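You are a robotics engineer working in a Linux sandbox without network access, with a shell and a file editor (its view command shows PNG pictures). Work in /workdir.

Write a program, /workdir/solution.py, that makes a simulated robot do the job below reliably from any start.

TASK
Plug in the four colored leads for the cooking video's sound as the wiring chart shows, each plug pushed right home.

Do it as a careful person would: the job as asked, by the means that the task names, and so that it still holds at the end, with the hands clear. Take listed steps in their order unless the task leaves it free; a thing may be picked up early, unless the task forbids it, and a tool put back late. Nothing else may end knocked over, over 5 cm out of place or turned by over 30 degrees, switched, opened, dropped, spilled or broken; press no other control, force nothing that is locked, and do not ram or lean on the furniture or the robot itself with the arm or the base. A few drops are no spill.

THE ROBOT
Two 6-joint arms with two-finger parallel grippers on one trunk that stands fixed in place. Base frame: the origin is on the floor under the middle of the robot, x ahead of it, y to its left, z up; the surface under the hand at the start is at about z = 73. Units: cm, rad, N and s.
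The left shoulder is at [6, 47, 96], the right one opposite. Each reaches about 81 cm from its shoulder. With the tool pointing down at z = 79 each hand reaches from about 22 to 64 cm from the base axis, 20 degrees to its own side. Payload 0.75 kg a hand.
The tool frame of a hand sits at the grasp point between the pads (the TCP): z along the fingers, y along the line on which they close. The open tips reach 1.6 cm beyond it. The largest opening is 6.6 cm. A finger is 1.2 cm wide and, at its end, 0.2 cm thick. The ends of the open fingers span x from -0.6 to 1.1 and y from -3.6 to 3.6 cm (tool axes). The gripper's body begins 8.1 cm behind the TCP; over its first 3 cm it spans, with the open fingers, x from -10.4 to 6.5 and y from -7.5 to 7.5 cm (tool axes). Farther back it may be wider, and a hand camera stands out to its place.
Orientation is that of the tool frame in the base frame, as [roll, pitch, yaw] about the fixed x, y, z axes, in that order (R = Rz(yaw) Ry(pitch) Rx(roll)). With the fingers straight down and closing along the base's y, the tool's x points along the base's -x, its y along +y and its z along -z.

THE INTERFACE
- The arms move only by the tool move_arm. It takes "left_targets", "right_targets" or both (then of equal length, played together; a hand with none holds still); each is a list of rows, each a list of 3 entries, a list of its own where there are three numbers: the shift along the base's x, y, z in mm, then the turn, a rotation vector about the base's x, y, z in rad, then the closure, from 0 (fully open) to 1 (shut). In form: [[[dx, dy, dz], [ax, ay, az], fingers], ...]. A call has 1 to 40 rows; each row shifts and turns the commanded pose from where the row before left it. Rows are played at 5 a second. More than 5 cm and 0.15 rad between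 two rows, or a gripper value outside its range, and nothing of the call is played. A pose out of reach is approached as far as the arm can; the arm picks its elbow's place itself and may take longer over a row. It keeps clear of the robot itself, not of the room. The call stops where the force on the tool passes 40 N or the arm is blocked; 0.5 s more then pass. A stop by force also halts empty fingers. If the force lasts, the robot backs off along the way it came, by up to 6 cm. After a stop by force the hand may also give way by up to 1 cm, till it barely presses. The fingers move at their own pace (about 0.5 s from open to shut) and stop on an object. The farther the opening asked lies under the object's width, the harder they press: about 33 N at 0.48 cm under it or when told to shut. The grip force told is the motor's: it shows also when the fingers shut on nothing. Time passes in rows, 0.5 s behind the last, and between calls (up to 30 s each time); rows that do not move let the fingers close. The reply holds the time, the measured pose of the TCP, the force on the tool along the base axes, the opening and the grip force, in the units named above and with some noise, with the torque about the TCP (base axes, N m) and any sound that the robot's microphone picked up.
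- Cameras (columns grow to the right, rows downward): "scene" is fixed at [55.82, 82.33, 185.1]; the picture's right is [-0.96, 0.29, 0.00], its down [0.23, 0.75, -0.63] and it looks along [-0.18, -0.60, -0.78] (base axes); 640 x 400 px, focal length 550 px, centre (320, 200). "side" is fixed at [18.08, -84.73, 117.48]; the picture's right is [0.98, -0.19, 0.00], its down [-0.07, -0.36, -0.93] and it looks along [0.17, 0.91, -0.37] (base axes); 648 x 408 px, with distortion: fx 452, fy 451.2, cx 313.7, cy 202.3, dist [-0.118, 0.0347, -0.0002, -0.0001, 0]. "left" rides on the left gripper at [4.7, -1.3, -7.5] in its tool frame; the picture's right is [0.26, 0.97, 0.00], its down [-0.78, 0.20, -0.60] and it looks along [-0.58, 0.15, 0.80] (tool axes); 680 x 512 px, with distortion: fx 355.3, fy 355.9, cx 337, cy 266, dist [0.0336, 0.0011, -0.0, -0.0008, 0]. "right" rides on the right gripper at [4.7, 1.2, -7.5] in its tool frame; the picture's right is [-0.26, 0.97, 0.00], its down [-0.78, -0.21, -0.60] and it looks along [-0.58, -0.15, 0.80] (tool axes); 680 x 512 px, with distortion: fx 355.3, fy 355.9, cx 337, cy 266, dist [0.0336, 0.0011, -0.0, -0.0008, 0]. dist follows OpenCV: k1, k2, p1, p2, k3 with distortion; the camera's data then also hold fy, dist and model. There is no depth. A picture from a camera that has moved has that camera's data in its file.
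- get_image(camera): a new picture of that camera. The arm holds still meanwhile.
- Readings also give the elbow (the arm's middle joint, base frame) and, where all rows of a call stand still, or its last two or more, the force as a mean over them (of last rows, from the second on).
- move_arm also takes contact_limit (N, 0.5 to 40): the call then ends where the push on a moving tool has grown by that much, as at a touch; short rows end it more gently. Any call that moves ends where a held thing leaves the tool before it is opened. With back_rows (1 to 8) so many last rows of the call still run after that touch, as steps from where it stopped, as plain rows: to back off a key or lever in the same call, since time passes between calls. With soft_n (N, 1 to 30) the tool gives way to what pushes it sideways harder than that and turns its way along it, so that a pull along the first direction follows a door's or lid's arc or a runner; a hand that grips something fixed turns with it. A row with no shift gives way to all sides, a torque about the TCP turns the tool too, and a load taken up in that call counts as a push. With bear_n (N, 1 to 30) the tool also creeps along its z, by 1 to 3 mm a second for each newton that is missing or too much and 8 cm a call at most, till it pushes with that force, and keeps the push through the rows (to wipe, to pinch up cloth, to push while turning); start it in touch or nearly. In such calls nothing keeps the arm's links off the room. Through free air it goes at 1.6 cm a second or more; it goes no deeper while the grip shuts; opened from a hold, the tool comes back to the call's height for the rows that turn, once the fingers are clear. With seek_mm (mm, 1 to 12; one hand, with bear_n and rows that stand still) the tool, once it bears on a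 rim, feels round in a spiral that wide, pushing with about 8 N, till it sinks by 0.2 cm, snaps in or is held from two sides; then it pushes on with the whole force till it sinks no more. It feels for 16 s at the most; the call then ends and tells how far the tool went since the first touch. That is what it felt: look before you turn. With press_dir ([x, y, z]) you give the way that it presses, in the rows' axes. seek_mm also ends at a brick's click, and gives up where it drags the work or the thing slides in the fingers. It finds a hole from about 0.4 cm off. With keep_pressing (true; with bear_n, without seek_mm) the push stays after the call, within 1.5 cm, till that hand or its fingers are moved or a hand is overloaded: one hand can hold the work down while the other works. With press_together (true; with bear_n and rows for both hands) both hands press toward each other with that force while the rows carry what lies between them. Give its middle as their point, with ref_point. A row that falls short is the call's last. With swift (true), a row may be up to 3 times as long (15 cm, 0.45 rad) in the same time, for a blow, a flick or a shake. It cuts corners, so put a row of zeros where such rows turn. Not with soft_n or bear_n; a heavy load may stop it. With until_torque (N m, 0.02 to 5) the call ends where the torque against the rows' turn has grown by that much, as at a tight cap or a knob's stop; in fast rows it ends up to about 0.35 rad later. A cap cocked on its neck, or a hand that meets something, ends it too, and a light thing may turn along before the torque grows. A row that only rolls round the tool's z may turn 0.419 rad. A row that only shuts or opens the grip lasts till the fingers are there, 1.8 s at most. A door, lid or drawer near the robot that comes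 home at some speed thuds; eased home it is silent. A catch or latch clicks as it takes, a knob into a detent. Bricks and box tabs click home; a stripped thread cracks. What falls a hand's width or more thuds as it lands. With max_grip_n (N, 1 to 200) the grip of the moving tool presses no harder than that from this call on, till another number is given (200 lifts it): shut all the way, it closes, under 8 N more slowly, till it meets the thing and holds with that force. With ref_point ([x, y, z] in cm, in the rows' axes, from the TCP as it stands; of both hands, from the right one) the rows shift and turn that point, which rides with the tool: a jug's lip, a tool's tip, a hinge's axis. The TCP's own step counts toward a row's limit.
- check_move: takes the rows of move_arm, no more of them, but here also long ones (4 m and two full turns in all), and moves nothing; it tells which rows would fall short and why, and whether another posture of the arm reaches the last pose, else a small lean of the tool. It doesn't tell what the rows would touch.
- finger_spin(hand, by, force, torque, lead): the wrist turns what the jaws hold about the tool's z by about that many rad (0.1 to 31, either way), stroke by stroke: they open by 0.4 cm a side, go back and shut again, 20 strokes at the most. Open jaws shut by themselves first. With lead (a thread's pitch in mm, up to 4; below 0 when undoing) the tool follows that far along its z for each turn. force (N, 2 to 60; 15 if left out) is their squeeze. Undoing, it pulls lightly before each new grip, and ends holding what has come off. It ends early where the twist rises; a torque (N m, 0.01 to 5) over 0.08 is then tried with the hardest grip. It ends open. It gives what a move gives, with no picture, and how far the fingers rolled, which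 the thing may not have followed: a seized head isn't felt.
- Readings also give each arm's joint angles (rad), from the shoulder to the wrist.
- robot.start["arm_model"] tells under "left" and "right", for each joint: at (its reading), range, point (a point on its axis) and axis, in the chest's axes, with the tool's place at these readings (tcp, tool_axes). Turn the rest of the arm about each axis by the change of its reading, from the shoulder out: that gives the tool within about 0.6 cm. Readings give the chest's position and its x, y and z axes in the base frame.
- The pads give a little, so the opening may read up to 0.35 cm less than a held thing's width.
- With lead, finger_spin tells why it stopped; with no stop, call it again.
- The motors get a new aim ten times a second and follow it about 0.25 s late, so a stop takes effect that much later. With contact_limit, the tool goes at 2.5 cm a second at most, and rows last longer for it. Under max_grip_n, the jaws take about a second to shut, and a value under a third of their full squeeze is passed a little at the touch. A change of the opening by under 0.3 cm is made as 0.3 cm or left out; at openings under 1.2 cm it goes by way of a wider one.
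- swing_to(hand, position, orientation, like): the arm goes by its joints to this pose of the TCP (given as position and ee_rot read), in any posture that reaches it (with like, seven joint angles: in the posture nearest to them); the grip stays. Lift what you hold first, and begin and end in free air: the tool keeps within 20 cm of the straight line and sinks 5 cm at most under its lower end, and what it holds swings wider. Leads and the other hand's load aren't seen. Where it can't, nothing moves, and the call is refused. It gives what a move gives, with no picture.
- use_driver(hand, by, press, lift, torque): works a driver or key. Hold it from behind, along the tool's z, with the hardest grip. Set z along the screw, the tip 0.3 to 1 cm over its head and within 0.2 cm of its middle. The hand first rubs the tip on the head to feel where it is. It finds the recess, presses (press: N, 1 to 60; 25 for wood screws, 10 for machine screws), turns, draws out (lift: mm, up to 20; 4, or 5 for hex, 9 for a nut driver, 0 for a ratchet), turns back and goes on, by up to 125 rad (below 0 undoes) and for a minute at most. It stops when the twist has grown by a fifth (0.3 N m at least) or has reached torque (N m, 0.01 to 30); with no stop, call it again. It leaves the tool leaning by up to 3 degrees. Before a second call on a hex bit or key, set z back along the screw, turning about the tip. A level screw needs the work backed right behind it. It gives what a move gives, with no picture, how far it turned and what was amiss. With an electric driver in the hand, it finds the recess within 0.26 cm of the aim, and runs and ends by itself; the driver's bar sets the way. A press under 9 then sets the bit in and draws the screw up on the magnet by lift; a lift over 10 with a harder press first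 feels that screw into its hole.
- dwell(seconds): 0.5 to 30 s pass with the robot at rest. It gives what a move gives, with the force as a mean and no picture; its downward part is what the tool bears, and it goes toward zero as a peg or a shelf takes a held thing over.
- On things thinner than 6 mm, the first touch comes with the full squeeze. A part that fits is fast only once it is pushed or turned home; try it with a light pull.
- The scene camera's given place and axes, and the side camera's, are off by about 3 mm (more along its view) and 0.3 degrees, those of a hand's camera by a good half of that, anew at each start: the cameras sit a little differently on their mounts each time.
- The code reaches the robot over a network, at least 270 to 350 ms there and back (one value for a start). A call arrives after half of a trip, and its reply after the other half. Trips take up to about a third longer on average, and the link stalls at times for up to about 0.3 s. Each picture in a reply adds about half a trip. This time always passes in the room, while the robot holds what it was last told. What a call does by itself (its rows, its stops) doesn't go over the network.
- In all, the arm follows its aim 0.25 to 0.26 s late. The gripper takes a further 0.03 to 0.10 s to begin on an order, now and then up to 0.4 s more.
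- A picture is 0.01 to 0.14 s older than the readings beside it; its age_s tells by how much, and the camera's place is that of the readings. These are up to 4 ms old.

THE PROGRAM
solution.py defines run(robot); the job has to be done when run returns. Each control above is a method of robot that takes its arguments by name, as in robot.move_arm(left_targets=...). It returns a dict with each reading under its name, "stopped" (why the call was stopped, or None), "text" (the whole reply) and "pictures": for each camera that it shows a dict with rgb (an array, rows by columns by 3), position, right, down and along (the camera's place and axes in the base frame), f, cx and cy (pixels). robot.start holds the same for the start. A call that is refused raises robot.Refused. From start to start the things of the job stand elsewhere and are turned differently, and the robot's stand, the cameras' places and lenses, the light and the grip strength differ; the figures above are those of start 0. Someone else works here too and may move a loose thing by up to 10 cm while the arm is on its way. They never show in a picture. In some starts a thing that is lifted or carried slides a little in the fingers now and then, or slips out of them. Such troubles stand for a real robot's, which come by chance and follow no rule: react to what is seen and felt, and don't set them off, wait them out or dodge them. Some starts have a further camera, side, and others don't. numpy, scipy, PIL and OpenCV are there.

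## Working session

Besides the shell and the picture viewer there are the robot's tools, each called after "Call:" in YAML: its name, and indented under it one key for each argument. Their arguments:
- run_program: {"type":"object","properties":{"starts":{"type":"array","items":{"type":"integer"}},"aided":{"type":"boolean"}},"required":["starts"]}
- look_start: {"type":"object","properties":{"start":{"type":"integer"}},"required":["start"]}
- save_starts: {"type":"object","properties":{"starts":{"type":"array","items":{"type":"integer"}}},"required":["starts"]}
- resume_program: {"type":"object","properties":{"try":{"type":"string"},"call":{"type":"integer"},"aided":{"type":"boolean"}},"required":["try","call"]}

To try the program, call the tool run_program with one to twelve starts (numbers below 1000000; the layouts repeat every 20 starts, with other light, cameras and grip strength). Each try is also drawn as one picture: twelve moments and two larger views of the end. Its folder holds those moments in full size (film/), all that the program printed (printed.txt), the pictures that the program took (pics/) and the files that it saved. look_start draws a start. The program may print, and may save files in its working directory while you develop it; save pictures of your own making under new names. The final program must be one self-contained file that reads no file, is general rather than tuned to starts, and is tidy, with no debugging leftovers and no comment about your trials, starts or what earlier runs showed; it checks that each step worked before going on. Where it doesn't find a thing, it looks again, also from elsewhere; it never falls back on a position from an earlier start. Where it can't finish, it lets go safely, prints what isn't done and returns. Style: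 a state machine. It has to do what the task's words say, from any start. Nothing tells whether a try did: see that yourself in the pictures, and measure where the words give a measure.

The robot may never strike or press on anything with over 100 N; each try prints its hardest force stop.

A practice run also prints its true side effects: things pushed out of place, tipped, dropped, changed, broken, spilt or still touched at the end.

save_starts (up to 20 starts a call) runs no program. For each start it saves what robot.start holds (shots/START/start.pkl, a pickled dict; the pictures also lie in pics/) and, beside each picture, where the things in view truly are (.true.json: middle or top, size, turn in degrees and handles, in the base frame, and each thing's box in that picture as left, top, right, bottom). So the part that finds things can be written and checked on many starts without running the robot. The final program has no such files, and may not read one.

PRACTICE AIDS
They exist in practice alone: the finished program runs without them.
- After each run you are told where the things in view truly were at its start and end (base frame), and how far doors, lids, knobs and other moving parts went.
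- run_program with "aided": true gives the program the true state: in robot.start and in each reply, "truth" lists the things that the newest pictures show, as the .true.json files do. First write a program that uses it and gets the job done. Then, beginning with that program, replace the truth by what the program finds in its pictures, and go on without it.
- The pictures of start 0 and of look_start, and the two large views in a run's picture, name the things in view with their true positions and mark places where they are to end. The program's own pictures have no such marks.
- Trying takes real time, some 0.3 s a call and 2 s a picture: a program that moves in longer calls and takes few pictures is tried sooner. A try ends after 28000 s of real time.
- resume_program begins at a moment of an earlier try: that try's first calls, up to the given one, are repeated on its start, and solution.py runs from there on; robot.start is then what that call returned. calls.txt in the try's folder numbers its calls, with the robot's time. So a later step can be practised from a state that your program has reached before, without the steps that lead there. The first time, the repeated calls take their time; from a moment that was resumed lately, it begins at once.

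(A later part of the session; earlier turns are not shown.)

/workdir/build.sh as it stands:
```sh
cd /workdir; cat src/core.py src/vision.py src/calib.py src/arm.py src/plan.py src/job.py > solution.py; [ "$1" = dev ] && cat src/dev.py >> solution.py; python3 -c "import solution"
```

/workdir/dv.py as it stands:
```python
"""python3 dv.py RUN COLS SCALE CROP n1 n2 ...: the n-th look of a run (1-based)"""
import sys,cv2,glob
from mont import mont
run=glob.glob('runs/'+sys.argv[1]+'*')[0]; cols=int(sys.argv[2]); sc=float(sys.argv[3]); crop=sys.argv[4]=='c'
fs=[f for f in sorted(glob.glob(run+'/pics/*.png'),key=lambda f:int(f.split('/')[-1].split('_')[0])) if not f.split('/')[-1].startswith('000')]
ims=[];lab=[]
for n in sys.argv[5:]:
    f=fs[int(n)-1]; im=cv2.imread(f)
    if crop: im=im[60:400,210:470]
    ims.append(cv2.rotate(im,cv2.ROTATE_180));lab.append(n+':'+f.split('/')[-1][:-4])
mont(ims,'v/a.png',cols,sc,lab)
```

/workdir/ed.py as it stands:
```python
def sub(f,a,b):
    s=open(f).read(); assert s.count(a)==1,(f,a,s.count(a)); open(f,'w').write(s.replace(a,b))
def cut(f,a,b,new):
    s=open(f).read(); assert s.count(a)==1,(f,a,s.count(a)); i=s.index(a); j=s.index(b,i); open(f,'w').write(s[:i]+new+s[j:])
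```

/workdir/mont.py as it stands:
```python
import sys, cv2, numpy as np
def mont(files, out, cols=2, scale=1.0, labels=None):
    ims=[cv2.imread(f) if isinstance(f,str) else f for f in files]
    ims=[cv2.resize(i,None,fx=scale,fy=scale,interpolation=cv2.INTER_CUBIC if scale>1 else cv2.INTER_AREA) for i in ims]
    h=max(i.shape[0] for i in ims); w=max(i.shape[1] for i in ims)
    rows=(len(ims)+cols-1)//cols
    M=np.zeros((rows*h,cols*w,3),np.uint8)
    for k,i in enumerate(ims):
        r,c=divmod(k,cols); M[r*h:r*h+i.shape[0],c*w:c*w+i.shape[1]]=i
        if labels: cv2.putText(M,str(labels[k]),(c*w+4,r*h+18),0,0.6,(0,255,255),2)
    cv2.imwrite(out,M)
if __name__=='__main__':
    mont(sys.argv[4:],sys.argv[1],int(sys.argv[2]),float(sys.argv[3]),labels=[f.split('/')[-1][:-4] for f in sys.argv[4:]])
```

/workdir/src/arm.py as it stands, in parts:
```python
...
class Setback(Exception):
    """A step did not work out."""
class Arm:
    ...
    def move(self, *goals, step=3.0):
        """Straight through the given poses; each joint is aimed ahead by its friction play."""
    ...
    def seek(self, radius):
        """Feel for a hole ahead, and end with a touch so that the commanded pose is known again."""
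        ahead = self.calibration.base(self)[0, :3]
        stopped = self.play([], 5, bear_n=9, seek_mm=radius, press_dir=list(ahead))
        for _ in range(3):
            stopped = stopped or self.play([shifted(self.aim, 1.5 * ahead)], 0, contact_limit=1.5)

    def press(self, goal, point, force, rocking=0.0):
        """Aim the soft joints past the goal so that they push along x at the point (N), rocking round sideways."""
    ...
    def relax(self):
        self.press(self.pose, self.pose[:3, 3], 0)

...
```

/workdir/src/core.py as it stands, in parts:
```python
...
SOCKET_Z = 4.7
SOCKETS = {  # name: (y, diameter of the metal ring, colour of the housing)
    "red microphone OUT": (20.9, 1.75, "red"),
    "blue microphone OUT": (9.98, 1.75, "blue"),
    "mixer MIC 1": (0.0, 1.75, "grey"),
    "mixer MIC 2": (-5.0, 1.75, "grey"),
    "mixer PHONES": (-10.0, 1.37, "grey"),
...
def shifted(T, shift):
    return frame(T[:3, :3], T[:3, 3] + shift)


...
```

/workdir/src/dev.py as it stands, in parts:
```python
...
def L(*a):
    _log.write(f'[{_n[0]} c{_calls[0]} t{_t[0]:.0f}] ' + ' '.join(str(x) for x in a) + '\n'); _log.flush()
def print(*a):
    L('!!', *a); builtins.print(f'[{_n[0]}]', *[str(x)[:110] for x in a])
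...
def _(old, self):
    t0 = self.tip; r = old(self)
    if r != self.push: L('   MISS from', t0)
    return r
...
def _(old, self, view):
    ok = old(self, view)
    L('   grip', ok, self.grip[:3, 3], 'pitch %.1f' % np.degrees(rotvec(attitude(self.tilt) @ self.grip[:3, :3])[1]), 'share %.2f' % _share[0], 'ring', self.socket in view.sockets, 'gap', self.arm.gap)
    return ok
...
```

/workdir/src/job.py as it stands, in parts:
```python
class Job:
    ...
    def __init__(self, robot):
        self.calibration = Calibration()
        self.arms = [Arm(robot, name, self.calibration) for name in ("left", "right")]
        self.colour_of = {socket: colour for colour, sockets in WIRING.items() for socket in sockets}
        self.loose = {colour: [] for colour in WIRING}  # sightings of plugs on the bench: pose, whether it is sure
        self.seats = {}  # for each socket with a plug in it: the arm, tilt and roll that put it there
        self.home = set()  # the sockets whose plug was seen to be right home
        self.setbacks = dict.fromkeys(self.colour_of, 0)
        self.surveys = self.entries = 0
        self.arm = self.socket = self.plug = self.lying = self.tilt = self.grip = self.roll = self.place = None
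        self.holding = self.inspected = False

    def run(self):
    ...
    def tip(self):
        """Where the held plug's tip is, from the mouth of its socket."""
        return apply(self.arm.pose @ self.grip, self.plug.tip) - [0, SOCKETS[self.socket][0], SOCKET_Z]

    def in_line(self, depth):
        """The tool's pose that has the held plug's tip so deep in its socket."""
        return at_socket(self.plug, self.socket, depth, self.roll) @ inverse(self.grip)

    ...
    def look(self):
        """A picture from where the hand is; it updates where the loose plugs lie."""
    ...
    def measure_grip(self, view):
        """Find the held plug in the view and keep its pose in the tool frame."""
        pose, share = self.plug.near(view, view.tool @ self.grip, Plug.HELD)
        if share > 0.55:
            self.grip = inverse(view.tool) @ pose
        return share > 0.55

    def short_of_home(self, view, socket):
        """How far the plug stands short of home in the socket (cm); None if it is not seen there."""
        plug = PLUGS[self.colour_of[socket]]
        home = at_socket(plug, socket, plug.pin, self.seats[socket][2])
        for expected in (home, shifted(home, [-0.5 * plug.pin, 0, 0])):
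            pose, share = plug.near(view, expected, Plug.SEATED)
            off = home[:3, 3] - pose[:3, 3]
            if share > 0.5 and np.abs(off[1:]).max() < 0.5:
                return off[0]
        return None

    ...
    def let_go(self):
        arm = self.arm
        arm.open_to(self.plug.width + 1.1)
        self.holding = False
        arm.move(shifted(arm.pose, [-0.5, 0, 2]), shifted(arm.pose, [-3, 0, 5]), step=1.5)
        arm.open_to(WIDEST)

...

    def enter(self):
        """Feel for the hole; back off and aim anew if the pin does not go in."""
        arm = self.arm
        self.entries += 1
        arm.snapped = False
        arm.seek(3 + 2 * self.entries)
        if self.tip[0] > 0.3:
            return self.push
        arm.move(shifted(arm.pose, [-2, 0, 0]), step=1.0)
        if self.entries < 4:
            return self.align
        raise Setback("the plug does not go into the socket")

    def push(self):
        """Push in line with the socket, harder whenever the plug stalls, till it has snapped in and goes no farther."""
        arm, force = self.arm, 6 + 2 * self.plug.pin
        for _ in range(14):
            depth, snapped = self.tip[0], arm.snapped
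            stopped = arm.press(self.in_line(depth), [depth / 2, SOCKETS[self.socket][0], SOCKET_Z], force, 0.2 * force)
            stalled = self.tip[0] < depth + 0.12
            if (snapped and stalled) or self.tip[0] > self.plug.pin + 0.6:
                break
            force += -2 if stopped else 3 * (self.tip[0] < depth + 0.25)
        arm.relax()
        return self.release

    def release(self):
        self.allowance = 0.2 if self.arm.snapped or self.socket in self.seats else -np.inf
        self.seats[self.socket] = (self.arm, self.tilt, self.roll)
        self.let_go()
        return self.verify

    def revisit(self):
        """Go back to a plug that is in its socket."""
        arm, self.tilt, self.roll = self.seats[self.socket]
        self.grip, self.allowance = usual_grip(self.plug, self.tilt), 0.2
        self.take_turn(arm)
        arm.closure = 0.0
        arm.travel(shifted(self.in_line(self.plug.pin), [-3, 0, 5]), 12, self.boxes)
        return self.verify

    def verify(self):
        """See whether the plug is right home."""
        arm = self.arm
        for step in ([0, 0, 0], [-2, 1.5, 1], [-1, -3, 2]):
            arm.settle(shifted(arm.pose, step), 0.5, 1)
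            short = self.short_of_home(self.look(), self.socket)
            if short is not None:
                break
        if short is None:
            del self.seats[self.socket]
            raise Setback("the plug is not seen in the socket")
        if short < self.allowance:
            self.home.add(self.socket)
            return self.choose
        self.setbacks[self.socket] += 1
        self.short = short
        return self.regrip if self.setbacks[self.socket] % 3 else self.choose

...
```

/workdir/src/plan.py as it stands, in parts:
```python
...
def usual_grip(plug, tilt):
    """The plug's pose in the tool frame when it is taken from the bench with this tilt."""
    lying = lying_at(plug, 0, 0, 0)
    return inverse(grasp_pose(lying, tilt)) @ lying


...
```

```bash
cd /workdir && grep -E '^\[(2[5-9]|3[0-2]) ' runs/019_start6/log.txt | cut -c1-200; grep seek runs/019_start*/log.txt | cut -d: -f2- | cut -c1-120; python3 dv.py 019_start6 3 0.6 f 26 27 28 29 30 33
```

```text
[25 c122 t259]    short blue microphone OUT -0.03 share 0.88
[25 c122 t259] mixer MIC 2 left tilt 29 at [-13.   -6.1   0.8] 11 
[28 c134 t278]    grip True [-0.07  0.08  1.54] pitch -1.4 share 0.91 ring False gap 1.37
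[28 c135 t283]   align roll -12
[29 c137 t284]    grip True [-0.07  0.07  1.5 ] pitch -1.1 share 0.89 ring True gap 1.37
[29 c144 t311]    stop stopped in row 1 (left hand): the force on the tool changed by as much as was asked; the commanded p
[29 c144 t311]    seek from [-0.17 -0.12  0.07] to [ 0.78 -0.4   0.57] calls 2
[29 c148 t324]    push 12:2.10(12,0.7) 15:1.95(19,0.8) 18:-0.88(10,2.2) to [3.82 1.7  0.97]
[30 c152 t328]    short mixer MIC 2 None share 0.09
[31 c154 t331]    short mixer MIC 2 None share 0.12
[32 c156 t334]    short mixer MIC 2 None share 0.05
[32 c156 t334] !! mixer MIC 2: the plug is not seen in the socket
[15 c47 t101]    seek from [-0.27  0.03  0.03] to [ 3.2  -0.33 -0.39] calls 2
[20 c76 t159]    seek from [-0.35 -0.01 -0.05] to [ 1.76 -0.08 -0.16] calls 1
[24 c110 t229]    seek from [-0.22 -0.05  0.04] to [ 1.94  0.1  -0.13] calls 1
[29 c144 t311]    seek from [-0.17 -0.12  0.07] to [ 0.78 -0.4   0.57] calls 2
[36 c178 t373]    seek from [-0.21  0.02 -0.1 ] to [ 1.95 -0.11 -0.2 ] calls 1
[40 c207 t434]    seek from [-0.24 -0.02 -0.06] to [ 1.15  0.09 -0.26] calls 1
[44 c234 t485]    seek from [-0.14 -0.03 -0.04] to [ 0.98  0.03 -0.09] calls 1
[48 c261 t543]    seek from [-0.15 -0.04 -0.03] to [ 1.01  0.   -0.04] calls 1
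[53 c288 t596]    seek from [-0.29 -0.03 -0.03] to [ 1.   -0.06 -0.07] calls 1
[15 c47 t82]    seek from [-0.35  0.01  0.01] to [ 1.9   0.08 -0.12] calls 1
[19 c77 t139]    seek from [-0.31 -0.07  0.07] to [ 1.85 -0.01 -0.08] calls 1
[23 c107 t200]    seek from [-0.33 -0.09  0.  ] to [ 1.89  0.1  -0.13] calls 1
[28 c139 t268]    seek from [-0.27 -0.03 -0.04] to [ 1.75  0.07 -0.28] calls 1
[32 c174 t353]    seek from [-0.14 -0.08 -0.06] to [ 1.34  0.08 -0.16] calls 1
[36 c199 t398]    seek from [-0.25 -0.01  0.02] to [ 0.97 -0.   -0.07] calls 1
[40 c233 t460]    seek from [-0.27  0.02 -0.  ] to [ 1.02  0.04 -0.04] calls 1
[45 c260 t521]    seek from [-0.24  0.   -0.09] to [ 0.88 -0.02 -0.07] calls 1
```

View /workdir/v/a.png

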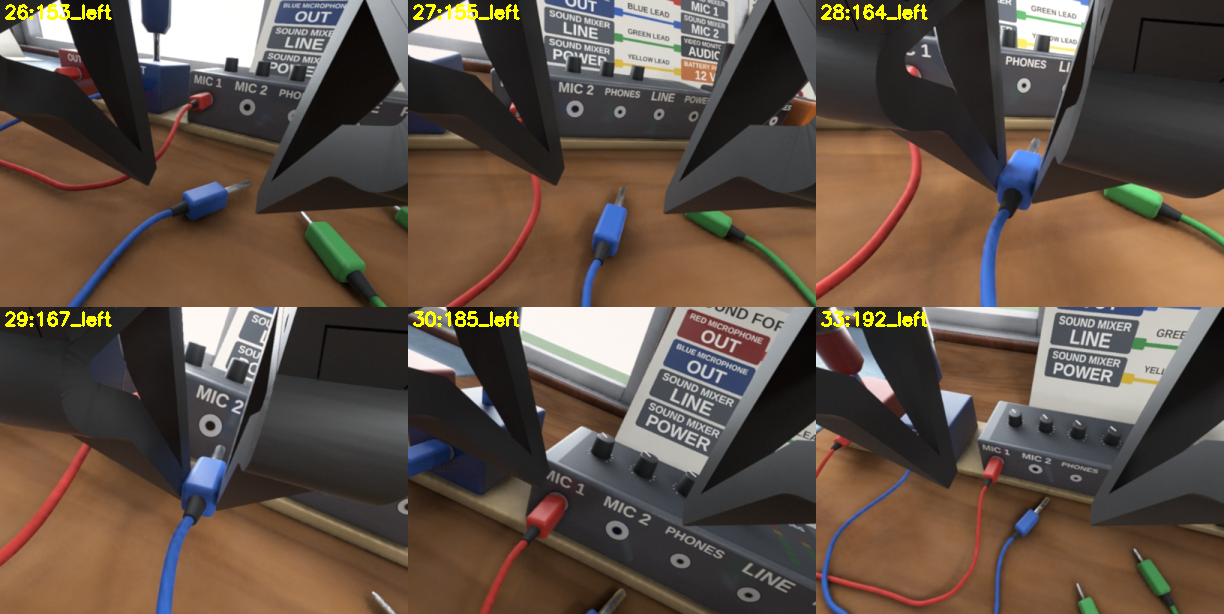

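```bash
cd /workdir && python3 - <<'EOF'
from ed import *
f='src/job.py'
cut(f,'    def enter(self','    def revisit(','''    def enter(self):
        """Feel for the hole."""
        self.entries += 1
        self.arm.snapped = False
        self.arm.seek(3 + 2 * self.entries)
        return self.push if self.pin_is_in() else self.back_off

    def back_off(self):
        self.arm.move(shifted(self.arm.pose, [-2 - max(self.tip[0], 0), 0, 0]), step=1.0)
        if self.entries > 3:
            raise Setback("the plug does not go into the socket")
        return self.align

    def push(self):
        """Push in line with the socket, harder whenever the plug stalls, till it has snapped in and goes no farther."""
        arm, force = self.arm, 6 + 2 * self.plug.pin
        for _ in range(14):
            depth, snapped = self.tip[0], arm.snapped
            stopped = arm.press(self.in_line(depth), [depth / 2, SOCKETS[self.socket][0], SOCKET_Z], force, 0.2 * force)
            gain = self.tip[0] - depth
            if (snapped and gain < 0.12) or self.tip[0] > self.plug.pin + 0.6 or np.linalg.norm(self.tip[1:]) > 0.7:
                break
            force += -2 if stopped else 3 * (gain < 0.25)
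        arm.relax()
        return self.release if arm.snapped or self.pin_is_in() else self.back_off

    def release(self):
        if self.arm.snapped:
            self.latched.add(self.socket)
        self.seats[self.socket] = (self.arm, self.tilt, self.roll)
        self.let_go()
        return self.verify

''')
sub(f,"        self.grip, self.allowance = usual_grip(self.plug, self.tilt), 0.2\n","        self.grip = usual_grip(self.plug, self.tilt)\n")
sub(f,'''        if short is None:
            del self.seats[self.socket]
            raise Setback("the plug is not seen in the socket")
        if short < self.allowance:
''','''        if short is None or short > 0.2:
            self.latched.discard(self.socket)
        if short is None:
            del self.seats[self.socket]
            raise Setback("the plug is not seen in the socket")
        if self.socket in self.latched or (short < 0.08 and self.setbacks[self.socket] > 1):
''')
sub(f,'''        self.home = set()  #''','''        self.latched = set()  # the sockets whose plug was heard to snap in
        self.home = set()  #''')
sub(f,"self.roll = self.place = None\n","self.roll = self.place = None\n        self.view = self.short = None\n")
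sub(f,'''    def short_of_home(''','''    def pin_is_in(self):
        if not self.measure_grip(self.arm.look()):
            raise Setback("the plug is not seen between the fingers")
        return self.tip[0] > 0.3 and np.linalg.norm(self.tip[1:]) < 0.55

    def short_of_home(''')
sub('src/dev.py',"if r != self.push: L('   MISS from', t0)","if r != self.push: L('   MISS from', t0, 'to', self.tip)")
sub('src/dev.py',"'ring', self.socket in view.sockets, 'gap', self.arm.gap)","'ring', self.socket in view.sockets, 'gap', self.arm.gap, 'tip', self.tip)")
EOF
cat > lg.sh <<'EOF'
# short log of runs: only what is unusual
for r in "$@"; do for d in runs/$r*; do echo "== $d"; python3 - $d/log.txt <<'PY'
import sys,re
head=None
for l in open(sys.argv[1]):
    l=l.rstrip()
    if ' tilt ' in l and ' at ' in l:
        if '->' in l: print(l[:130]); head=None
        else: head=l
        continue
    if 'align roll' in l or 'seek from' in l or 'changed by as much' in l: continue
    if 'grip True' in l:
        if abs(float(re.search(r'pitch (\S+)',l)[1]))<9 and float(re.search(r'share (\S+)',l)[1])>0.65: continue
    if re.search(r'short .* -?0\.(0\d?|1[0-2]?) share 0\.[6-9]',l): continue
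    if ' push ' in l and '*' in l and l.count(':')<9: continue
    if head: print(head[:130]); head=None
    print(l[:200])
PY
done; done
EOF
sh build.sh dev
```

```text
(no output)
```

Call:
run_program:
  starts: [2,3,5,7,8,10]

```text
start 2: the program ran to its end; ended at 1054 s after 577 calls; force stops 1, the hardest at 40 N; side effects: none; picture: runs/020_start2/film.png
truly, at the start (base frame, cm): red lead middle [31.7, 24.2, 73.4]; red plug middle [39.9, 34.3, 73.7], turned -59.0 degrees; red plug middle [44.0, 27.4, 73.7], turned -60.0 degrees; blue lead middle [31.9, 14.7, 73.3]; blue plug middle [44.3, 17.2, 73.8], turned -99.0 degrees; blue plug middle [43.6, 9.1, 73.7], turned -97.0 degrees; green lead middle [32.7, -2.5, 73.3]; green plug middle [44.1, -6.2, 73.6], turned -127.0 degrees; green plug middle [39.3, -12.5, 73.6], turned -127.0 degrees; yellow lead middle [24.3, -32.1, 73.0]; yellow plug middle [35.7, -29.4, 73.6], turned -97.0 degrees; yellow plug middle [34.8, -37.4, 73.6], turned -97.0 degrees; first mixer knob middle [57.0, 7.8, 81.4], turned to 0.0 degrees (shut 0.0, open 270.0); second mixer knob middle [57.0, 3.8, 81.4], turned to 0.0 degrees (shut 0.0, open 270.0); mixer phones knob middle [57.0, -0.1, 81.4], turned to 0.0 degrees (shut 0.0, open 270.0); mixer line knob middle [57.0, -4.1, 81.4], turned to 0.0 degrees (shut 0.0, open 270.0)
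truly, at the end (base frame, cm): red lead middle [35.2, 18.4, 74.3]; red plug middle [37.9, 33.3, 73.7], turned -35.0 degrees; red plug middle [52.3, 9.0, 77.6], turned -91.0 degrees; blue lead middle [29.9, 12.4, 73.3]; blue plug middle [41.2, 14.6, 73.7], turned -93.0 degrees; blue plug middle [41.6, 11.6, 73.7], turned -79.0 degrees; green lead middle [40.3, -13.0, 74.9]; green plug middle [51.5, -6.0, 77.6], turned -90.0 degrees; green plug middle [51.5, -20.3, 77.6], turned -90.0 degrees; yellow lead middle [40.6, -22.8, 75.1]; yellow plug middle [51.3, -11.0, 77.6], turned -90.0 degrees; yellow plug middle [51.3, -34.7, 77.6], turned -90.0 degrees; bean jar middle [30.6, -52.5, 78.2], turned -107.0 degrees; bean jar middle [30.6, -61.5, 78.2], turned -90.0 degrees; vented sprouter lid middle [47.8, 61.2, 74.5], turned 1.0 degrees; bean jar middle [30.6, -70.5, 78.2], turned -73.0 degrees
truly, parts that move: first mixer knob turns from 0 (shut) to 270 (open) degrees: 0 at the start, 0 to 0 on the way, 0 at the end; second mixer knob turns from 0 (shut) to 270 (open) degrees: 0 at the start, 0 to 0 on the way, 0 at the end; mixer phones knob turns from 0 (shut) to 270 (open) degrees: 0 at the start, 0 to 0 on the way, 0 at the end; mixer line knob turns from 0 (shut) to 270 (open) degrees: 0 at the start, 0 to 0 on the way, 0 at the end
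to its goal
[108] monitor AUDIO: the arm did not get to its goal
[108] mixer POWER: the arm did not get to its goal
[108] mixer POWER: the arm did not get to its goal
[108] mixer POWER: the arm did not get to its goal
[108] battery 12 V: the arm did not get to its goal
[108] battery 12 V: the arm did not get to its goal
[108] battery 12 V: the arm did not get to its goal
[108] mixer MIC 1: the arm did not get to its goal
[108] mixer MIC 1: the arm did not get to its goal
[108] mixer MIC 1: the arm did not get to its goal
[108] mixer LINE: the arm did not get to its goal
[108] mixer LINE: the arm did not get to its goal
[108] mixer LINE: the arm did not get to its goal
[108] monitor AUDIO: the arm did not get to its goal
[108] monitor AUDIO: the arm did not get to its goal
[108] monitor AUDIO: the arm did not get to its goal
[108] mixer POWER: the arm did not get to its goal
[108] mixer POWER: the arm did not get to its goal
[108] mixer POWER: the arm did not get to its goal
[108] battery 12 V: the arm did not get to its goal
[108] battery 12 V: the arm did not get to its goal
[108] battery 12 V: the arm did not get to its goal
[108] mixer MIC 1: the arm did not get to its goal
[108] mixer MIC 1: the arm did not get to its goal
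[108] mixer MIC 1: the arm did not get to its goal
[108] mixer LINE: the arm did not get to its goal
[108] mixer LINE: the arm did not get to its goal
[108] mixer LINE: the arm did not get to its goal
[108] monitor AUDIO: the arm did not get to its goal
[108] monitor AUDIO: the arm did not get to its goal
[108] monitor AUDIO: the arm did not get to its goal
[108] mixer POWER: the arm did not get to its goal
[108] mixer POWER: the arm did not get to its goal
[108] mixer POWER: the arm did not get to its goal
[108] battery 12 V: the arm did not get to its goal
[108] battery 12 V: the arm did not get to its goal
[108] battery 12 V: the arm did not get to its goal
[108] The left hand is not parked: the arm did not get to its goal
[108] Not done: the red lead is not home in the red microphone OUT.
[108] Not done: the red lead is not home in the mixer MIC 1.
[108] Not done: the blue lead is not home in the blue microphone OUT.
[108] Not done: the blue lead is not home in the mixer MIC 2.
[108] Not done: the green lead is not home in the mixer LINE.
[108] Not done: the green lead is not home in the monitor AUDIO.
[108] Not done: the yellow lead is not home in the mixer POWER.
[108] Not done: the yellow lead is not home in the battery 12 V.

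start 3: the program ran to its end; ended at 648 s after 334 calls; force stops 2, the hardest at 40 N; side effects: none; picture: runs/020_start3/film.png
truly, at the start (base frame, cm): red lead middle [32.2, 34.9, 73.3]; red plug middle [44.9, 34.4, 73.7], turned -110.0 degrees; red plug middle [42.2, 26.9, 73.7], turned -110.0 degrees; blue lead middle [33.8, 0.9, 73.3]; blue plug middle [43.4, 9.3, 73.7], turned -67.0 degrees; blue plug middle [46.5, 2.0, 73.7], turned -67.0 degrees; green lead middle [33.9, -21.1, 73.3]; green plug middle [41.7, -12.8, 73.6], turned -53.0 degrees; green plug middle [46.6, -19.2, 73.6], turned -53.0 degrees; yellow lead middle [33.5, -37.1, 73.3]; yellow plug middle [40.4, -27.5, 73.6], turned -55.0 degrees; yellow plug middle [44.9, -34.1, 73.6], turned -55.0 degrees; mixer line knob middle [57.0, -4.1, 81.4], turned to 0.0 degrees (shut 0.0, open 270.0); first mixer knob middle [57.0, 7.8, 81.4], turned to 0.0 degrees (shut 0.0, open 270.0); second mixer knob middle [57.0, 3.8, 81.4], turned to 0.0 degrees (shut 0.0, open 270.0); mixer phones knob middle [57.0, -0.1, 81.4], turned to 0.0 degrees (shut 0.0, open 270.0)
truly, at the end (base frame, cm): red lead middle [40.5, 19.3, 74.8]; red plug middle [52.2, 30.0, 77.6], turned -90.0 degrees; red plug middle [52.2, 9.0, 77.6], turned -90.0 degrees; blue lead middle [36.3, 3.5, 74.0]; blue plug middle [43.4, 9.3, 73.7], turned -70.0 degrees; blue plug middle [52.3, 4.0, 77.6], turned -90.0 degrees; green lead middle [40.4, -11.1, 74.9]; green plug middle [51.5, -6.0, 77.6], turned -90.0 degrees; green plug middle [51.5, -20.3, 77.6], turned -90.0 degrees; yellow lead middle [40.7, -22.8, 75.0]; yellow plug middle [51.3, -11.0, 77.6], turned -89.0 degrees; yellow plug middle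 [51.3, -34.7, 77.6], turned -90.0 degrees; bean jar middle [30.6, -52.5, 78.2], turned -107.0 degrees; bean jar middle [30.6, -61.5, 78.2], turned -90.0 degrees; bean jar middle [30.6, -70.5, 78.2], turned -73.0 degrees; vented sprouter lid middle [47.8, 61.2, 74.5], turned 1.0 degrees
truly, parts that move: mixer line knob turns from 0 (shut) to 270 (open) degrees: 0 at the start, 0 to 0 on the way, 0 at the end; first mixer knob turns from 0 (shut) to 270 (open) degrees: 0 at the start, 0 to 0 on the way, 0 at the end; second mixer knob turns from 0 (shut) to 270 (open) degrees: 0 at the start, 0 to 0 on the way, 0 at the end; mixer phones knob turns from 0 (shut) to 270 (open) degrees: 0 at the start, 0 to 0 on the way, 0 at the end
[23] blue microphone OUT: the plug is not where it was
[25] blue microphone OUT: the plug is not where it was
[27] blue microphone OUT: the plug is not where it was
[56] blue microphone OUT: the plug is not where it was
[58] blue microphone OUT: the plug is not where it was
[60] blue microphone OUT: the plug is not where it was
[63] blue microphone OUT: the plug is not where it was
[66] blue microphone OUT: the plug is not where it was
[69] blue microphone OUT: the plug is not where it was
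[77] Not done: the blue lead is not home in the blue microphone OUT.

start 5: the program ran to its end; ended at 652 s after 315 calls; force stops 3, the hardest at 40 N; side effects: none; picture: runs/020_start5/film.png
truly, at the start (base frame, cm): red lead middle [25.7, 17.0, 73.4]; red plug middle [36.7, 23.3, 73.7], turned -78.0 degrees; red plug middle [38.3, 15.4, 73.7], turned -79.0 degrees; blue lead middle [24.7, 1.2, 73.3]; blue plug middle [37.4, 3.1, 73.7], turned -101.0 degrees; blue plug middle [36.0, -4.8, 73.7], turned -100.0 degrees; green lead middle [26.4, -26.2, 73.3]; green plug middle [38.3, -24.3, 73.6], turned -100.0 degrees; green plug middle [36.8, -32.2, 73.6], turned -100.0 degrees; yellow lead middle [31.4, -43.9, 73.3]; yellow plug middle [43.1, -42.0, 73.6], turned -101.0 degrees; yellow plug middle [41.5, -49.9, 73.6], turned -101.0 degrees; first mixer knob middle [52.0, -2.2, 81.4], turned to 0.0 degrees (shut 0.0, open 270.0); second mixer knob middle [52.0, -6.2, 81.4], turned to 0.0 degrees (shut 0.0, open 270.0); mixer phones knob middle [52.0, -10.1, 81.4], turned to 0.0 degrees (shut 0.0, open 270.0); mixer line knob middle [52.0, -14.1, 81.4], turned to 0.0 degrees (shut 0.0, open 270.0)
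truly, at the end (base frame, cm): red lead middle [35.6, 9.4, 74.7]; red plug middle [47.3, 20.0, 77.6], turned -90.0 degrees; red plug middle [47.3, -1.0, 77.6], turned -90.0 degrees; blue lead middle [38.6, -1.6, 76.1]; blue plug middle [47.3, -6.0, 77.6], turned -90.0 degrees; blue plug middle [47.3, 9.0, 77.6], turned -90.0 degrees; green lead middle [35.4, -23.0, 74.9]; green plug middle [46.5, -16.0, 77.6], turned -90.0 degrees; green plug middle [46.5, -30.3, 77.6], turned -90.0 degrees; yellow lead middle [35.6, -32.7, 75.1]; yellow plug middle [46.3, -21.0, 77.6], turned -89.0 degrees; yellow plug middle [46.3, -44.7, 77.6], turned -90.0 degrees; bean jar middle [25.6, -62.5, 78.2], turned -107.0 degrees; mixer line knob middle [52.0, -14.1, 81.4], turned to 0.0 degrees (shut 0.0, open 270.0); mixer phones knob middle [52.0, -10.1, 81.4], turned to 0.0 degrees (shut 0.0, open 270.0); bean jar middle [25.6, -71.5, 78.2], turned -90.0 degrees
truly, parts that move: first mixer knob turns from 0 (shut) to 270 (open) degrees: 0 at the start, 0 to 0 on the way, 0 at the end; second mixer knob turns from 0 (shut) to 270 (open) degrees: 0 at the start, 0 to 0 on the way, 0 at the end; mixer phones knob turns from 0 (shut) to 270 (open) degrees: 0 at the start, 0 to 0 on the way, 0 at the end; mixer line knob turns from 0 (shut) to 270 (open) degrees: 0 at the start, 0 to 0 on the way, 0 at the end
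[23] blue microphone OUT: the plug is not where it was
[31] regrip blue microphone OUT

start 7: the program ran to its end; ended at 741 s after 420 calls; force stops 0; side effects: none; picture: runs/020_start7/film.png
truly, at the start (base frame, cm): red lead middle [26.2, 16.9, 73.2]; red plug middle [35.4, 26.3, 73.7], turned -62.0 degrees; red plug middle [38.7, 18.4, 73.7], turned -64.0 degrees; blue lead middle [31.6, 3.6, 73.5]; blue plug middle [45.2, 4.0, 73.7], turned -104.0 degrees; blue plug middle [41.2, -2.6, 73.7], turned -102.0 degrees; green lead middle [33.6, -12.0, 73.4]; green plug middle [45.0, -8.3, 73.6], turned -95.0 degrees; green plug middle [45.0, -16.6, 73.6], turned -91.0 degrees; yellow lead middle [30.4, -27.1, 73.3]; yellow plug middle [41.7, -24.0, 73.6], turned -93.0 degrees; yellow plug middle [41.2, -31.9, 73.6], turned -95.0 degrees; first mixer knob middle [57.0, 7.8, 81.4], turned to 0.0 degrees (shut 0.0, open 270.0); second mixer knob middle [57.0, 3.9, 81.4], turned to 0.0 degrees (shut 0.0, open 270.0); mixer phones knob middle [57.1, -0.1, 81.4], turned to 0.0 degrees (shut 0.0, open 270.0); mixer line knob middle [57.1, -4.1, 81.4], turned to 0.0 degrees (shut 0.0, open 270.0)
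truly, at the end (base frame, cm): red lead middle [40.5, 19.8, 74.9]; red plug middle [52.3, 30.0, 77.6], turned -90.0 degrees; red plug middle [52.2, 9.0, 77.6], turned -90.0 degrees; blue lead middle [41.7, 3.4, 74.6]; blue plug middle [49.5, -1.5, 74.1], turned -126.0 degrees; blue plug middle [52.3, 4.0, 77.6], turned -91.0 degrees; green lead middle [42.2, -7.7, 75.6]; green plug middle [51.5, -6.0, 77.6], turned -90.0 degrees; green plug middle [51.5, -20.3, 77.6], turned -90.0 degrees; yellow lead middle [35.5, -18.8, 74.4]; yellow plug middle [51.3, -11.0, 77.6], turned -90.0 degrees; yellow plug middle [41.4, -31.7, 73.6], turned -123.0 degrees; bean jar middle [30.6, -52.5, 78.2], turned -107.0 degrees; bean jar middle [30.6, -61.5, 78.2], turned -90.0 degrees; bean jar middle [30.6, -70.5, 78.2], turned -73.0 degrees; vented sprouter lid middle [47.8, 61.2, 74.5], turned 1.0 degrees
truly, parts that move: first mixer knob turns from 0 (shut) to 270 (open) degrees: 0 at the start, 0 to 0 on the way, 0 at the end; second mixer knob turns from 0 (shut) to 270 (open) degrees: 0 at the start, 0 to 0 on the way, 0 at the end; mixer phones knob turns from 0 (shut) to 270 (open) degrees: 0 at the start, 0 to 0 on the way, 0 at the end; mixer line knob turns from 0 (shut) to 270 (open) degrees: 0 at the start, 0 to 0 on the way, 0 at the end
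[24] blue microphone OUT: the plug is not where it was
[26] blue microphone OUT: the fingers closed to 1.98 cm, not on the plug alone
[28] blue microphone OUT: the fingers closed to 1.96 cm, not on the plug alone
[35] mixer LINE: the plug is not where it was
[54] battery 12 V: the plug is not where it was
[56] battery 12 V: the plug is not where it was
[59] battery 12 V: the plug is not where it was
[61] blue microphone OUT: the fingers closed to 1.86 cm, not on the plug alone
[63] blue microphone OUT: the fingers closed to 2.0 cm, not on the plug alone
[65] blue microphone OUT: the fingers closed to 1.96 cm, not on the plug alone
[68] battery 12 V: the plug is not where it was
[70] battery 12 V: the plug is not where it was
[73] battery 12 V: the plug is not where it was
[75] blue microphone OUT: the fingers closed to 1.96 cm, not on the plug alone
[77] blue microphone OUT: the fingers closed to 1.98 cm, not on the plug alone
[79] blue microphone OUT: the fingers closed to 1.98 cm, not on the plug alone
[82] battery 12 V: the plug is not where it was
[84] battery 12 V: the plug is not where it was
[87] battery 12 V: the plug is not where it was
[94] Not done: the blue lead is not home in the blue microphone OUT.
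[94] Not done: the yellow lead is not home in the battery 12 V.

start 8: the program ran to its end; ended at 576 s after 285 calls; force stops 2, the hardest at 40 N; side effects: none; picture: runs/020_start8/film.png
truly, at the start (base frame, cm): red lead middle [29.0, 25.2, 73.3]; red plug middle [41.2, 29.0, 73.7], turned -91.0 degrees; red plug middle [41.0, 21.0, 73.7], turned -91.0 degrees; blue lead middle [30.5, 6.1, 73.3]; blue plug middle [42.0, 11.6, 73.7], turned -83.0 degrees; blue plug middle [43.0, 3.7, 73.7], turned -83.0 degrees; green lead middle [35.6, -11.3, 73.3]; green plug middle [46.9, -7.3, 73.6], turned -90.0 degrees; green plug middle [46.9, -15.3, 73.6], turned -90.0 degrees; yellow lead middle [30.7, -31.9, 73.3]; yellow plug middle [42.3, -29.9, 73.6], turned -100.0 degrees; yellow plug middle [40.9, -37.8, 73.6], turned -100.0 degrees; first mixer knob middle [57.0, 7.8, 81.4], turned to 0.0 degrees (shut 0.0, open 270.0); mixer line knob middle [57.0, -4.1, 81.4], turned to 0.0 degrees (shut 0.0, open 270.0); second mixer knob middle [57.0, 3.8, 81.4], turned to 0.0 degrees (shut 0.0, open 270.0); mixer phones knob middle [57.0, -0.1, 81.4], turned to 0.0 degrees (shut 0.0, open 270.0)
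truly, at the end (base frame, cm): red lead middle [40.6, 19.3, 75.1]; red plug middle [52.3, 30.0, 77.6], turned -90.0 degrees; red plug middle [52.3, 9.0, 77.6], turned -90.0 degrees; blue lead middle [40.3, 12.1, 74.8]; blue plug middle [52.3, 19.0, 77.6], turned -90.0 degrees; blue plug middle [52.3, 4.0, 77.6], turned -90.0 degrees; green lead middle [40.3, -12.9, 74.8]; green plug middle [51.5, -6.0, 77.6], turned -90.0 degrees; green plug middle [51.5, -20.3, 77.6], turned -90.0 degrees; yellow lead middle [40.7, -22.8, 75.2]; yellow plug middle [51.3, -11.0, 77.6], turned -90.0 degrees; yellow plug middle [51.2, -34.8, 77.7], turned -88.0 degrees; bean jar middle [30.6, -52.5, 78.2], turned -107.0 degrees; bean jar middle [30.6, -61.5, 78.2], turned -90.0 degrees; bean jar middle [30.6, -70.5, 78.2], turned -73.0 degrees; vented sprouter lid middle [47.8, 61.2, 74.5], turned 1.0 degrees
truly, parts that move: first mixer knob turns from 0 (shut) to 270 (open) degrees: 0 at the start, 0 to 0 on the way, 0 at the end; mixer line knob turns from 0 (shut) to 270 (open) degrees: 0 at the start, 0 to 0 on the way, 0 at the end; second mixer knob turns from 0 (shut) to 270 (open) degrees: 0 at the start, 0 to 0 on the way, 0 at the end; mixer phones knob turns from 0 (shut) to 270 (open) degrees: 0 at the start, 0 to 0 on the way, 0 at the end

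start 10: the program ran to its end; ended at 605 s after 296 calls; force stops 2, the hardest at 40 N; side effects: none; picture: runs/020_start10/film.png
truly, at the start (base frame, cm): red lead middle [30.7, 29.9, 73.3]; red plug middle [42.0, 35.8, 73.7], turned -81.0 degrees; red plug middle [43.3, 27.9, 73.7], turned -81.0 degrees; blue lead middle [28.1, 1.1, 73.3]; blue plug middle [38.6, 8.4, 73.7], turned -73.0 degrees; blue plug middle [40.9, 0.8, 73.7], turned -73.0 degrees; green lead middle [35.0, -22.2, 73.3]; green plug middle [43.9, -14.2, 73.6], turned -68.0 degrees; green plug middle [47.0, -21.6, 73.6], turned -68.0 degrees; yellow lead middle [27.8, -38.4, 73.2]; yellow plug middle [37.3, -31.5, 73.6], turned -74.0 degrees; yellow plug middle [39.5, -39.2, 73.6], turned -74.0 degrees; first mixer knob middle [57.0, 7.8, 81.4], turned to 0.0 degrees (shut 0.0, open 270.0); mixer line knob middle [57.0, -4.1, 81.4], turned to 0.0 degrees (shut 0.0, open 270.0); second mixer knob middle [57.0, 3.8, 81.4], turned to 0.0 degrees (shut 0.0, open 270.0); mixer phones knob middle [57.0, -0.1, 81.4], turned to 0.0 degrees (shut 0.0, open 270.0)
truly, at the end (base frame, cm): red lead middle [40.6, 19.4, 74.6]; red plug middle [52.3, 30.0, 77.6], turned -90.0 degrees; red plug middle [52.2, 9.0, 77.6], turned -90.0 degrees; blue lead middle [40.3, 11.7, 74.9]; blue plug middle [52.3, 19.0, 77.6], turned -90.0 degrees; blue plug middle [52.3, 4.0, 77.6], turned -90.0 degrees; green lead middle [40.3, -12.9, 74.9]; green plug middle [51.4, -6.0, 77.6], turned -90.0 degrees; green plug middle [51.5, -20.3, 77.6], turned -90.0 degrees; yellow lead middle [40.7, -22.8, 75.2]; yellow plug middle [51.3, -11.0, 77.6], turned -90.0 degrees; yellow plug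 middle [51.3, -34.7, 77.6], turned -89.0 degrees; bean jar middle [30.6, -52.5, 78.2], turned -107.0 degrees; bean jar middle [30.6, -61.5, 78.2], turned -90.0 degrees; bean jar middle [30.6, -70.5, 78.2], turned -73.0 degrees; vented sprouter lid middle [47.8, 61.2, 74.5], turned 1.0 degrees
truly, parts that move: first mixer knob turns from 0 (shut) to 270 (open) degrees: 0 at the start, 0 to 0 on the way, 0 at the end; mixer line knob turns from 0 (shut) to 270 (open) degrees: 0 at the start, 0 to 0 on the way, 0 at the end; second mixer knob turns from 0 (shut) to 270 (open) degrees: 0 at the start, 0 to 0 on the way, 0 at the end; mixer phones knob turns from 0 (shut) to 270 (open) degrees: 0 at the start, 0 to 0 on the way, 0 at the end
[51] battery 12 V: the fingers closed to 0.0 cm, not on the plug alone
```

```bash
cd /workdir && sh lg.sh 020_start2 | cut -c1-170 | awk '!seen[substr($0,index($0,"]"))]++' | head -70
```

```text
== runs/020_start2
[12 c27 t46] red microphone OUT left tilt 41 at [-13.6  24.7   0.7] 31
[13 c29 t49] !! red microphone OUT: the plug is not where it was
[25 c82 t137] blue microphone OUT left tilt 41 at [-9.3  8.2  0.8] -8
[26 c84 t141] !! blue microphone OUT: the plug is not where it was
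[41 c121 t205] blue microphone OUT left tilt 41 at [-9.9 -0.3  0.7] -4
[42 c123 t208]    way in (0, np.True_)
[42 c129 t222] !! blue microphone OUT: the fingers closed to 1.99 cm, not on the plug alone
[57 c167 t287] blue microphone OUT left tilt 41 at [-12.7   1.1   0.7] -10
[59 c177 t303]    grip False [ 0.04 -0.22  1.41] pitch 0.0 share 0.54 ring False gap 1.51 tip [-14.69  -8.66  -1.92]
[59 c177 t303] !! blue microphone OUT: the plug is not seen between the fingers
[74 c219 t380] mixer MIC 2 left tilt 15 at [-16.2   1.    0.7] -35
[75 c221 t384]    way in (3, np.True_)
[75 c229 t395] !! mixer MIC 2: the fingers closed to 0.26 cm, not on the plug alone
[75 c234 t405] !! mixer MIC 2: the arm did not get to its goal
[77 c243 t428] !! mixer LINE: the arm did not get to its goal
[98 c363 t658] red microphone OUT left tilt 41 at [-14.7  22.7   0.7] 59
[98 c364 t661] !! red microphone OUT: the arm did not get to its goal
[98 c379 t688] !! blue microphone OUT: the arm did not get to its goal
[105 c428 t783] mixer MIC 2 left tilt 29 at [-13.2  -0.7   0.7] -1
[106 c438 t798] !! mixer MIC 2: the fingers closed to 0.45 cm, not on the plug alone
[107 c444 t805] mixer MIC 2 left tilt 29 at [-10.6  -0.5   0.8] 3
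[108 c452 t816] !! mixer MIC 2: the fingers closed to 0.0 cm, not on the plug alone
[108 c460 t831]    stop stopped in row 3 (left hand): the held thing left the tool; the commanded pose is now the measured o
[108 c462 t834] !! mixer MIC 1: the arm did not get to its goal
[108 c481 t869] !! monitor AUDIO: the arm did not get to its goal
[108 c487 t881] !! mixer POWER: the arm did not get to its goal
[108 c493 t892] !! battery 12 V: the arm did not get to its goal
[108 c577 t1054] !! The left hand is not parked: the arm did not get to its goal
[108 c577 t1054] !! Not done: the red lead is not home in the red microphone OUT.
[108 c577 t1054] !! Not done: the red lead is not home in the mixer MIC 1.
[108 c577 t1054] !! Not done: the blue lead is not home in the blue microphone OUT.
[108 c577 t1054] !! Not done: the blue lead is not home in the mixer MIC 2.
[108 c577 t1054] !! Not done: the green lead is not home in the mixer LINE.
[108 c577 t1054] !! Not done: the green lead is not home in the monitor AUDIO.
[108 c577 t1054] !! Not done: the yellow lead is not home in the mixer POWER.
[108 c577 t1054] !! Not done: the yellow lead is not home in the battery 12 V.
[108 c577 t1054] end dict_values([9, 9, 9, 9, 9, 9, 9, 9])
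```

```bash
cd /workdir && sh lg.sh 020_start3 020_start5 020_start8 020_start10 | cut -c1-190 | head -50; sh lg.sh 020_start7 | cut -c1-150 | head -24
```

```text
== runs/020_start3
[22 c90 t180] blue microphone OUT left tilt 41 at [-10.3   0.    0.8] 23
[23 c92 t185] !! blue microphone OUT: the plug is not where it was
[24 c97 t192] blue microphone OUT left tilt 41 at [-10.3  -0.    0.8] 23
[25 c99 t195] !! blue microphone OUT: the plug is not where it was
[26 c104 t201] blue microphone OUT left tilt 41 at [-10.3  -0.    0.8] 23
[27 c106 t204] !! blue microphone OUT: the plug is not where it was
[55 c270 t534] blue microphone OUT left tilt 41 at [-10.3  -0.    0.8] 23
[56 c272 t538] !! blue microphone OUT: the plug is not where it was
[57 c277 t545] blue microphone OUT left tilt 41 at [-10.3   0.    0.8] 20
[58 c279 t548] !! blue microphone OUT: the plug is not where it was
[59 c284 t555] blue microphone OUT left tilt 41 at [-10.3   0.    0.8] 20
[60 c286 t558] !! blue microphone OUT: the plug is not where it was
[62 c293 t568] blue microphone OUT left tilt 41 at [-10.3  -0.    0.8] 19
[63 c295 t572] !! blue microphone OUT: the plug is not where it was
[65 c302 t583] blue microphone OUT left tilt 41 at [-10.4  -0.    0.8] 19
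[66 c304 t587] !! blue microphone OUT: the plug is not where it was
[68 c311 t598] blue microphone OUT left tilt 41 at [-10.3  -0.    0.8] 19
[69 c313 t602] !! blue microphone OUT: the plug is not where it was
[71 c320 t613]    short red microphone OUT 0.15 share 0.94
[77 c334 t648] !! Not done: the blue lead is not home in the blue microphone OUT.
[77 c334 t648] end dict_values([0, 0, 9, 0, 0, 0, 0, 0])
== runs/020_start5
[22 c86 t168] blue microphone OUT left tilt 41 at [-11.3   4.3   0.8] -11
[23 c88 t172] !! blue microphone OUT: the plug is not where it was
[24 c93 t179] blue microphone OUT left tilt 41 at [-12.8  -3.6   0.7] -4
[26 c97 t185]    way in (0, np.True_)
[30 c132 t265]    push 12:1.18(31,1.2) 15:1.18(31,1.2) 18:1.18(30,1.0) 21:1.17(28,1.0) 24:1.16(27,1.0) 27:1.17(28,1.3) 30:1.15(25,1.4) 33:1.14(25,1.5) 36:1.13(26,1.9) 39:1.11(27,1.8) 42:1.10
[31 c136 t271]    short blue microphone OUT 1.15 share 0.86
[31 c136 t271] !! regrip blue microphone OUT
[53 c268 t543] battery 12 V right tilt 8 at [ -6.2 -48.9   0.8] -10
[67 c315 t652] end dict_values([0, 0, 2, 0, 0, 0, 0, 0])
== runs/020_start8
[27 c110 t221] mixer MIC 2 left tilt 29 at [-10.8  -5.4   0.8] 8
[32 c149 t302]    push 12:1.14(10,1.0) 12:1.14(15,0.5) 15:1.11(14,0.6) 18:1.08(21,0.6) 21:0.96(31,0.6) 24:0.60(28,1.1) 24:0.48(30,0.9) 27:0.44(1,0.9)S 25:0.07(22,1.1) 25:-0.16(33,1.0)* 28:-0
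[48 c236 t468] battery 12 V right tilt 35 at [-11.8 -46.8   0.7] -9
[62 c285 t576] end dict_values([0, 0, 0, 0, 0, 0, 0, 0])
== runs/020_start10
[12 c27 t47] red microphone OUT left tilt 35 at [-11.7  26.6   0.8] 9
[16 c48 t91]    grip True [0.17 0.12 1.51] pitch -9.1 share 0.88 ring False gap 1.38 tip [ 3.08 -0.   -0.16]
[23 c84 t160] blue microphone OUT left tilt 41 at [-15.1  -0.8   0.7] 16
[24 c86 t164]    way in (1, np.True_)
[28 c111 t216] mixer MIC 2 left tilt 29 at [-12.8  -8.5   0.8] 16
[33 c145 t299]    push 12:1.02(15,0.6) 15:0.99(25,0.7) 18:0.94(28,0.6) 21:0.72(21,0.9) 24:0.44(32,1.0) 24:0.19(24,1.1) 24:0.18(4,0.9)S 22:0.10(28,0.8) 25:-0.11(29,1.1)* 28:-0.08(4,1.4)*S to 
[50 c237 t482] battery 12 V right tilt 8 at [-13.2 -48.2   0.7] 16
[51 c239 t488]    way in (2, np.True_)
[51 c246 t497] !! battery 12 V: the fingers closed to 0.0 cm, not on the plug alone
[52 c251 t504] battery 12 V right tilt 29 at [-12.2 -46.9   0.8] -71
[65 c296 t605] end dict_values([0, 0, 0, 0, 0, 0, 0, 1])
== runs/020_start7
[23 c83 t161] blue microphone OUT left tilt 41 at [-8.5 -4.7  0.8] -14
[24 c85 t164] !! blue microphone OUT: the plug is not where it was
[25 c90 t172] blue microphone OUT left tilt 35 at [ -3.5 -10.9   0.8] -40
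[26 c98 t184] !! blue microphone OUT: the fingers closed to 1.98 cm, not on the plug alone
[27 c104 t192] blue microphone OUT left tilt 35 at [ -3.5 -10.9   0.8] -40
[28 c112 t204] !! blue microphone OUT: the fingers closed to 1.96 cm, not on the plug alone
[34 c148 t273] mixer LINE right tilt 29 at [ -7.9 -17.4   0.7] -4
[35 c150 t277] !! mixer LINE: the plug is not where it was
[52 c239 t438] battery 12 V right tilt 35 at [-11.5 -41.    0.7] -4
[54 c243 t446] !! battery 12 V: the plug is not where it was
[55 c248 t453] battery 12 V right tilt 29 at [-11.3 -40.8   0.7] -33
[56 c250 t456] !! battery 12 V: the plug is not where it was
[58 c257 t466] battery 12 V right tilt 29 at [-11.3 -40.8   0.6] -33
[59 c259 t471] !! battery 12 V: the plug is not where it was
[60 c265 t482] blue microphone OUT left tilt 35 at [ -3.1 -10.4   0.7] -35
[61 c267 t486]    way in (3, np.True_)
[61 c275 t497] !! blue microphone OUT: the fingers closed to 1.86 cm, not on the plug alone
[62 c281 t506] blue microphone OUT left tilt 35 at [ -3.1 -10.4   0.7] -35
[63 c283 t509]    way in (2, np.True_)
[63 c290 t518] !! blue microphone OUT: the fingers closed to 2.0 cm, not on the plug alone
[64 c296 t527] blue microphone OUT left tilt 35 at [ -3.1 -10.4   0.7] -35
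[65 c304 t539] !! blue microphone OUT: the fingers closed to 1.96 cm, not on the plug alone
[67 c313 t556] battery 12 V right tilt 29 at [-11.3 -40.8   0.7] -32
```

```bash
cd /workdir && cat > dm.py <<'EOF'
"""python3 dm.py COLS SCALE RUN:n,n,n RUN:n,...  -> v/a.png"""
import sys,cv2,glob
from mont import mont
ims=[];lab=[]
for a in sys.argv[3:]:
    r,ns=a.split(':'); run=glob.glob('runs/'+r+'*')[0]
    fs=[f for f in sorted(glob.glob(run+'/pics/*.png'),key=lambda f:int(f.split('/')[-1].split('_')[0])) if not f.split('/')[-1].startswith('000')]
    for n in ns.split(','):
        ims.append(cv2.rotate(cv2.imread(fs[int(n)-1]),cv2.ROTATE_180)); lab.append(r[9:]+':'+n)
mont(ims,'v/a.png',int(sys.argv[1]),float(sys.argv[2]),lab)
EOF
python3 dm.py 4 0.55 020_start2:13,14,26,42 020_start3:23,24 020_start5:23 020_start7:24,26,35,54 020_start10:51
```

```text
(no output)
```

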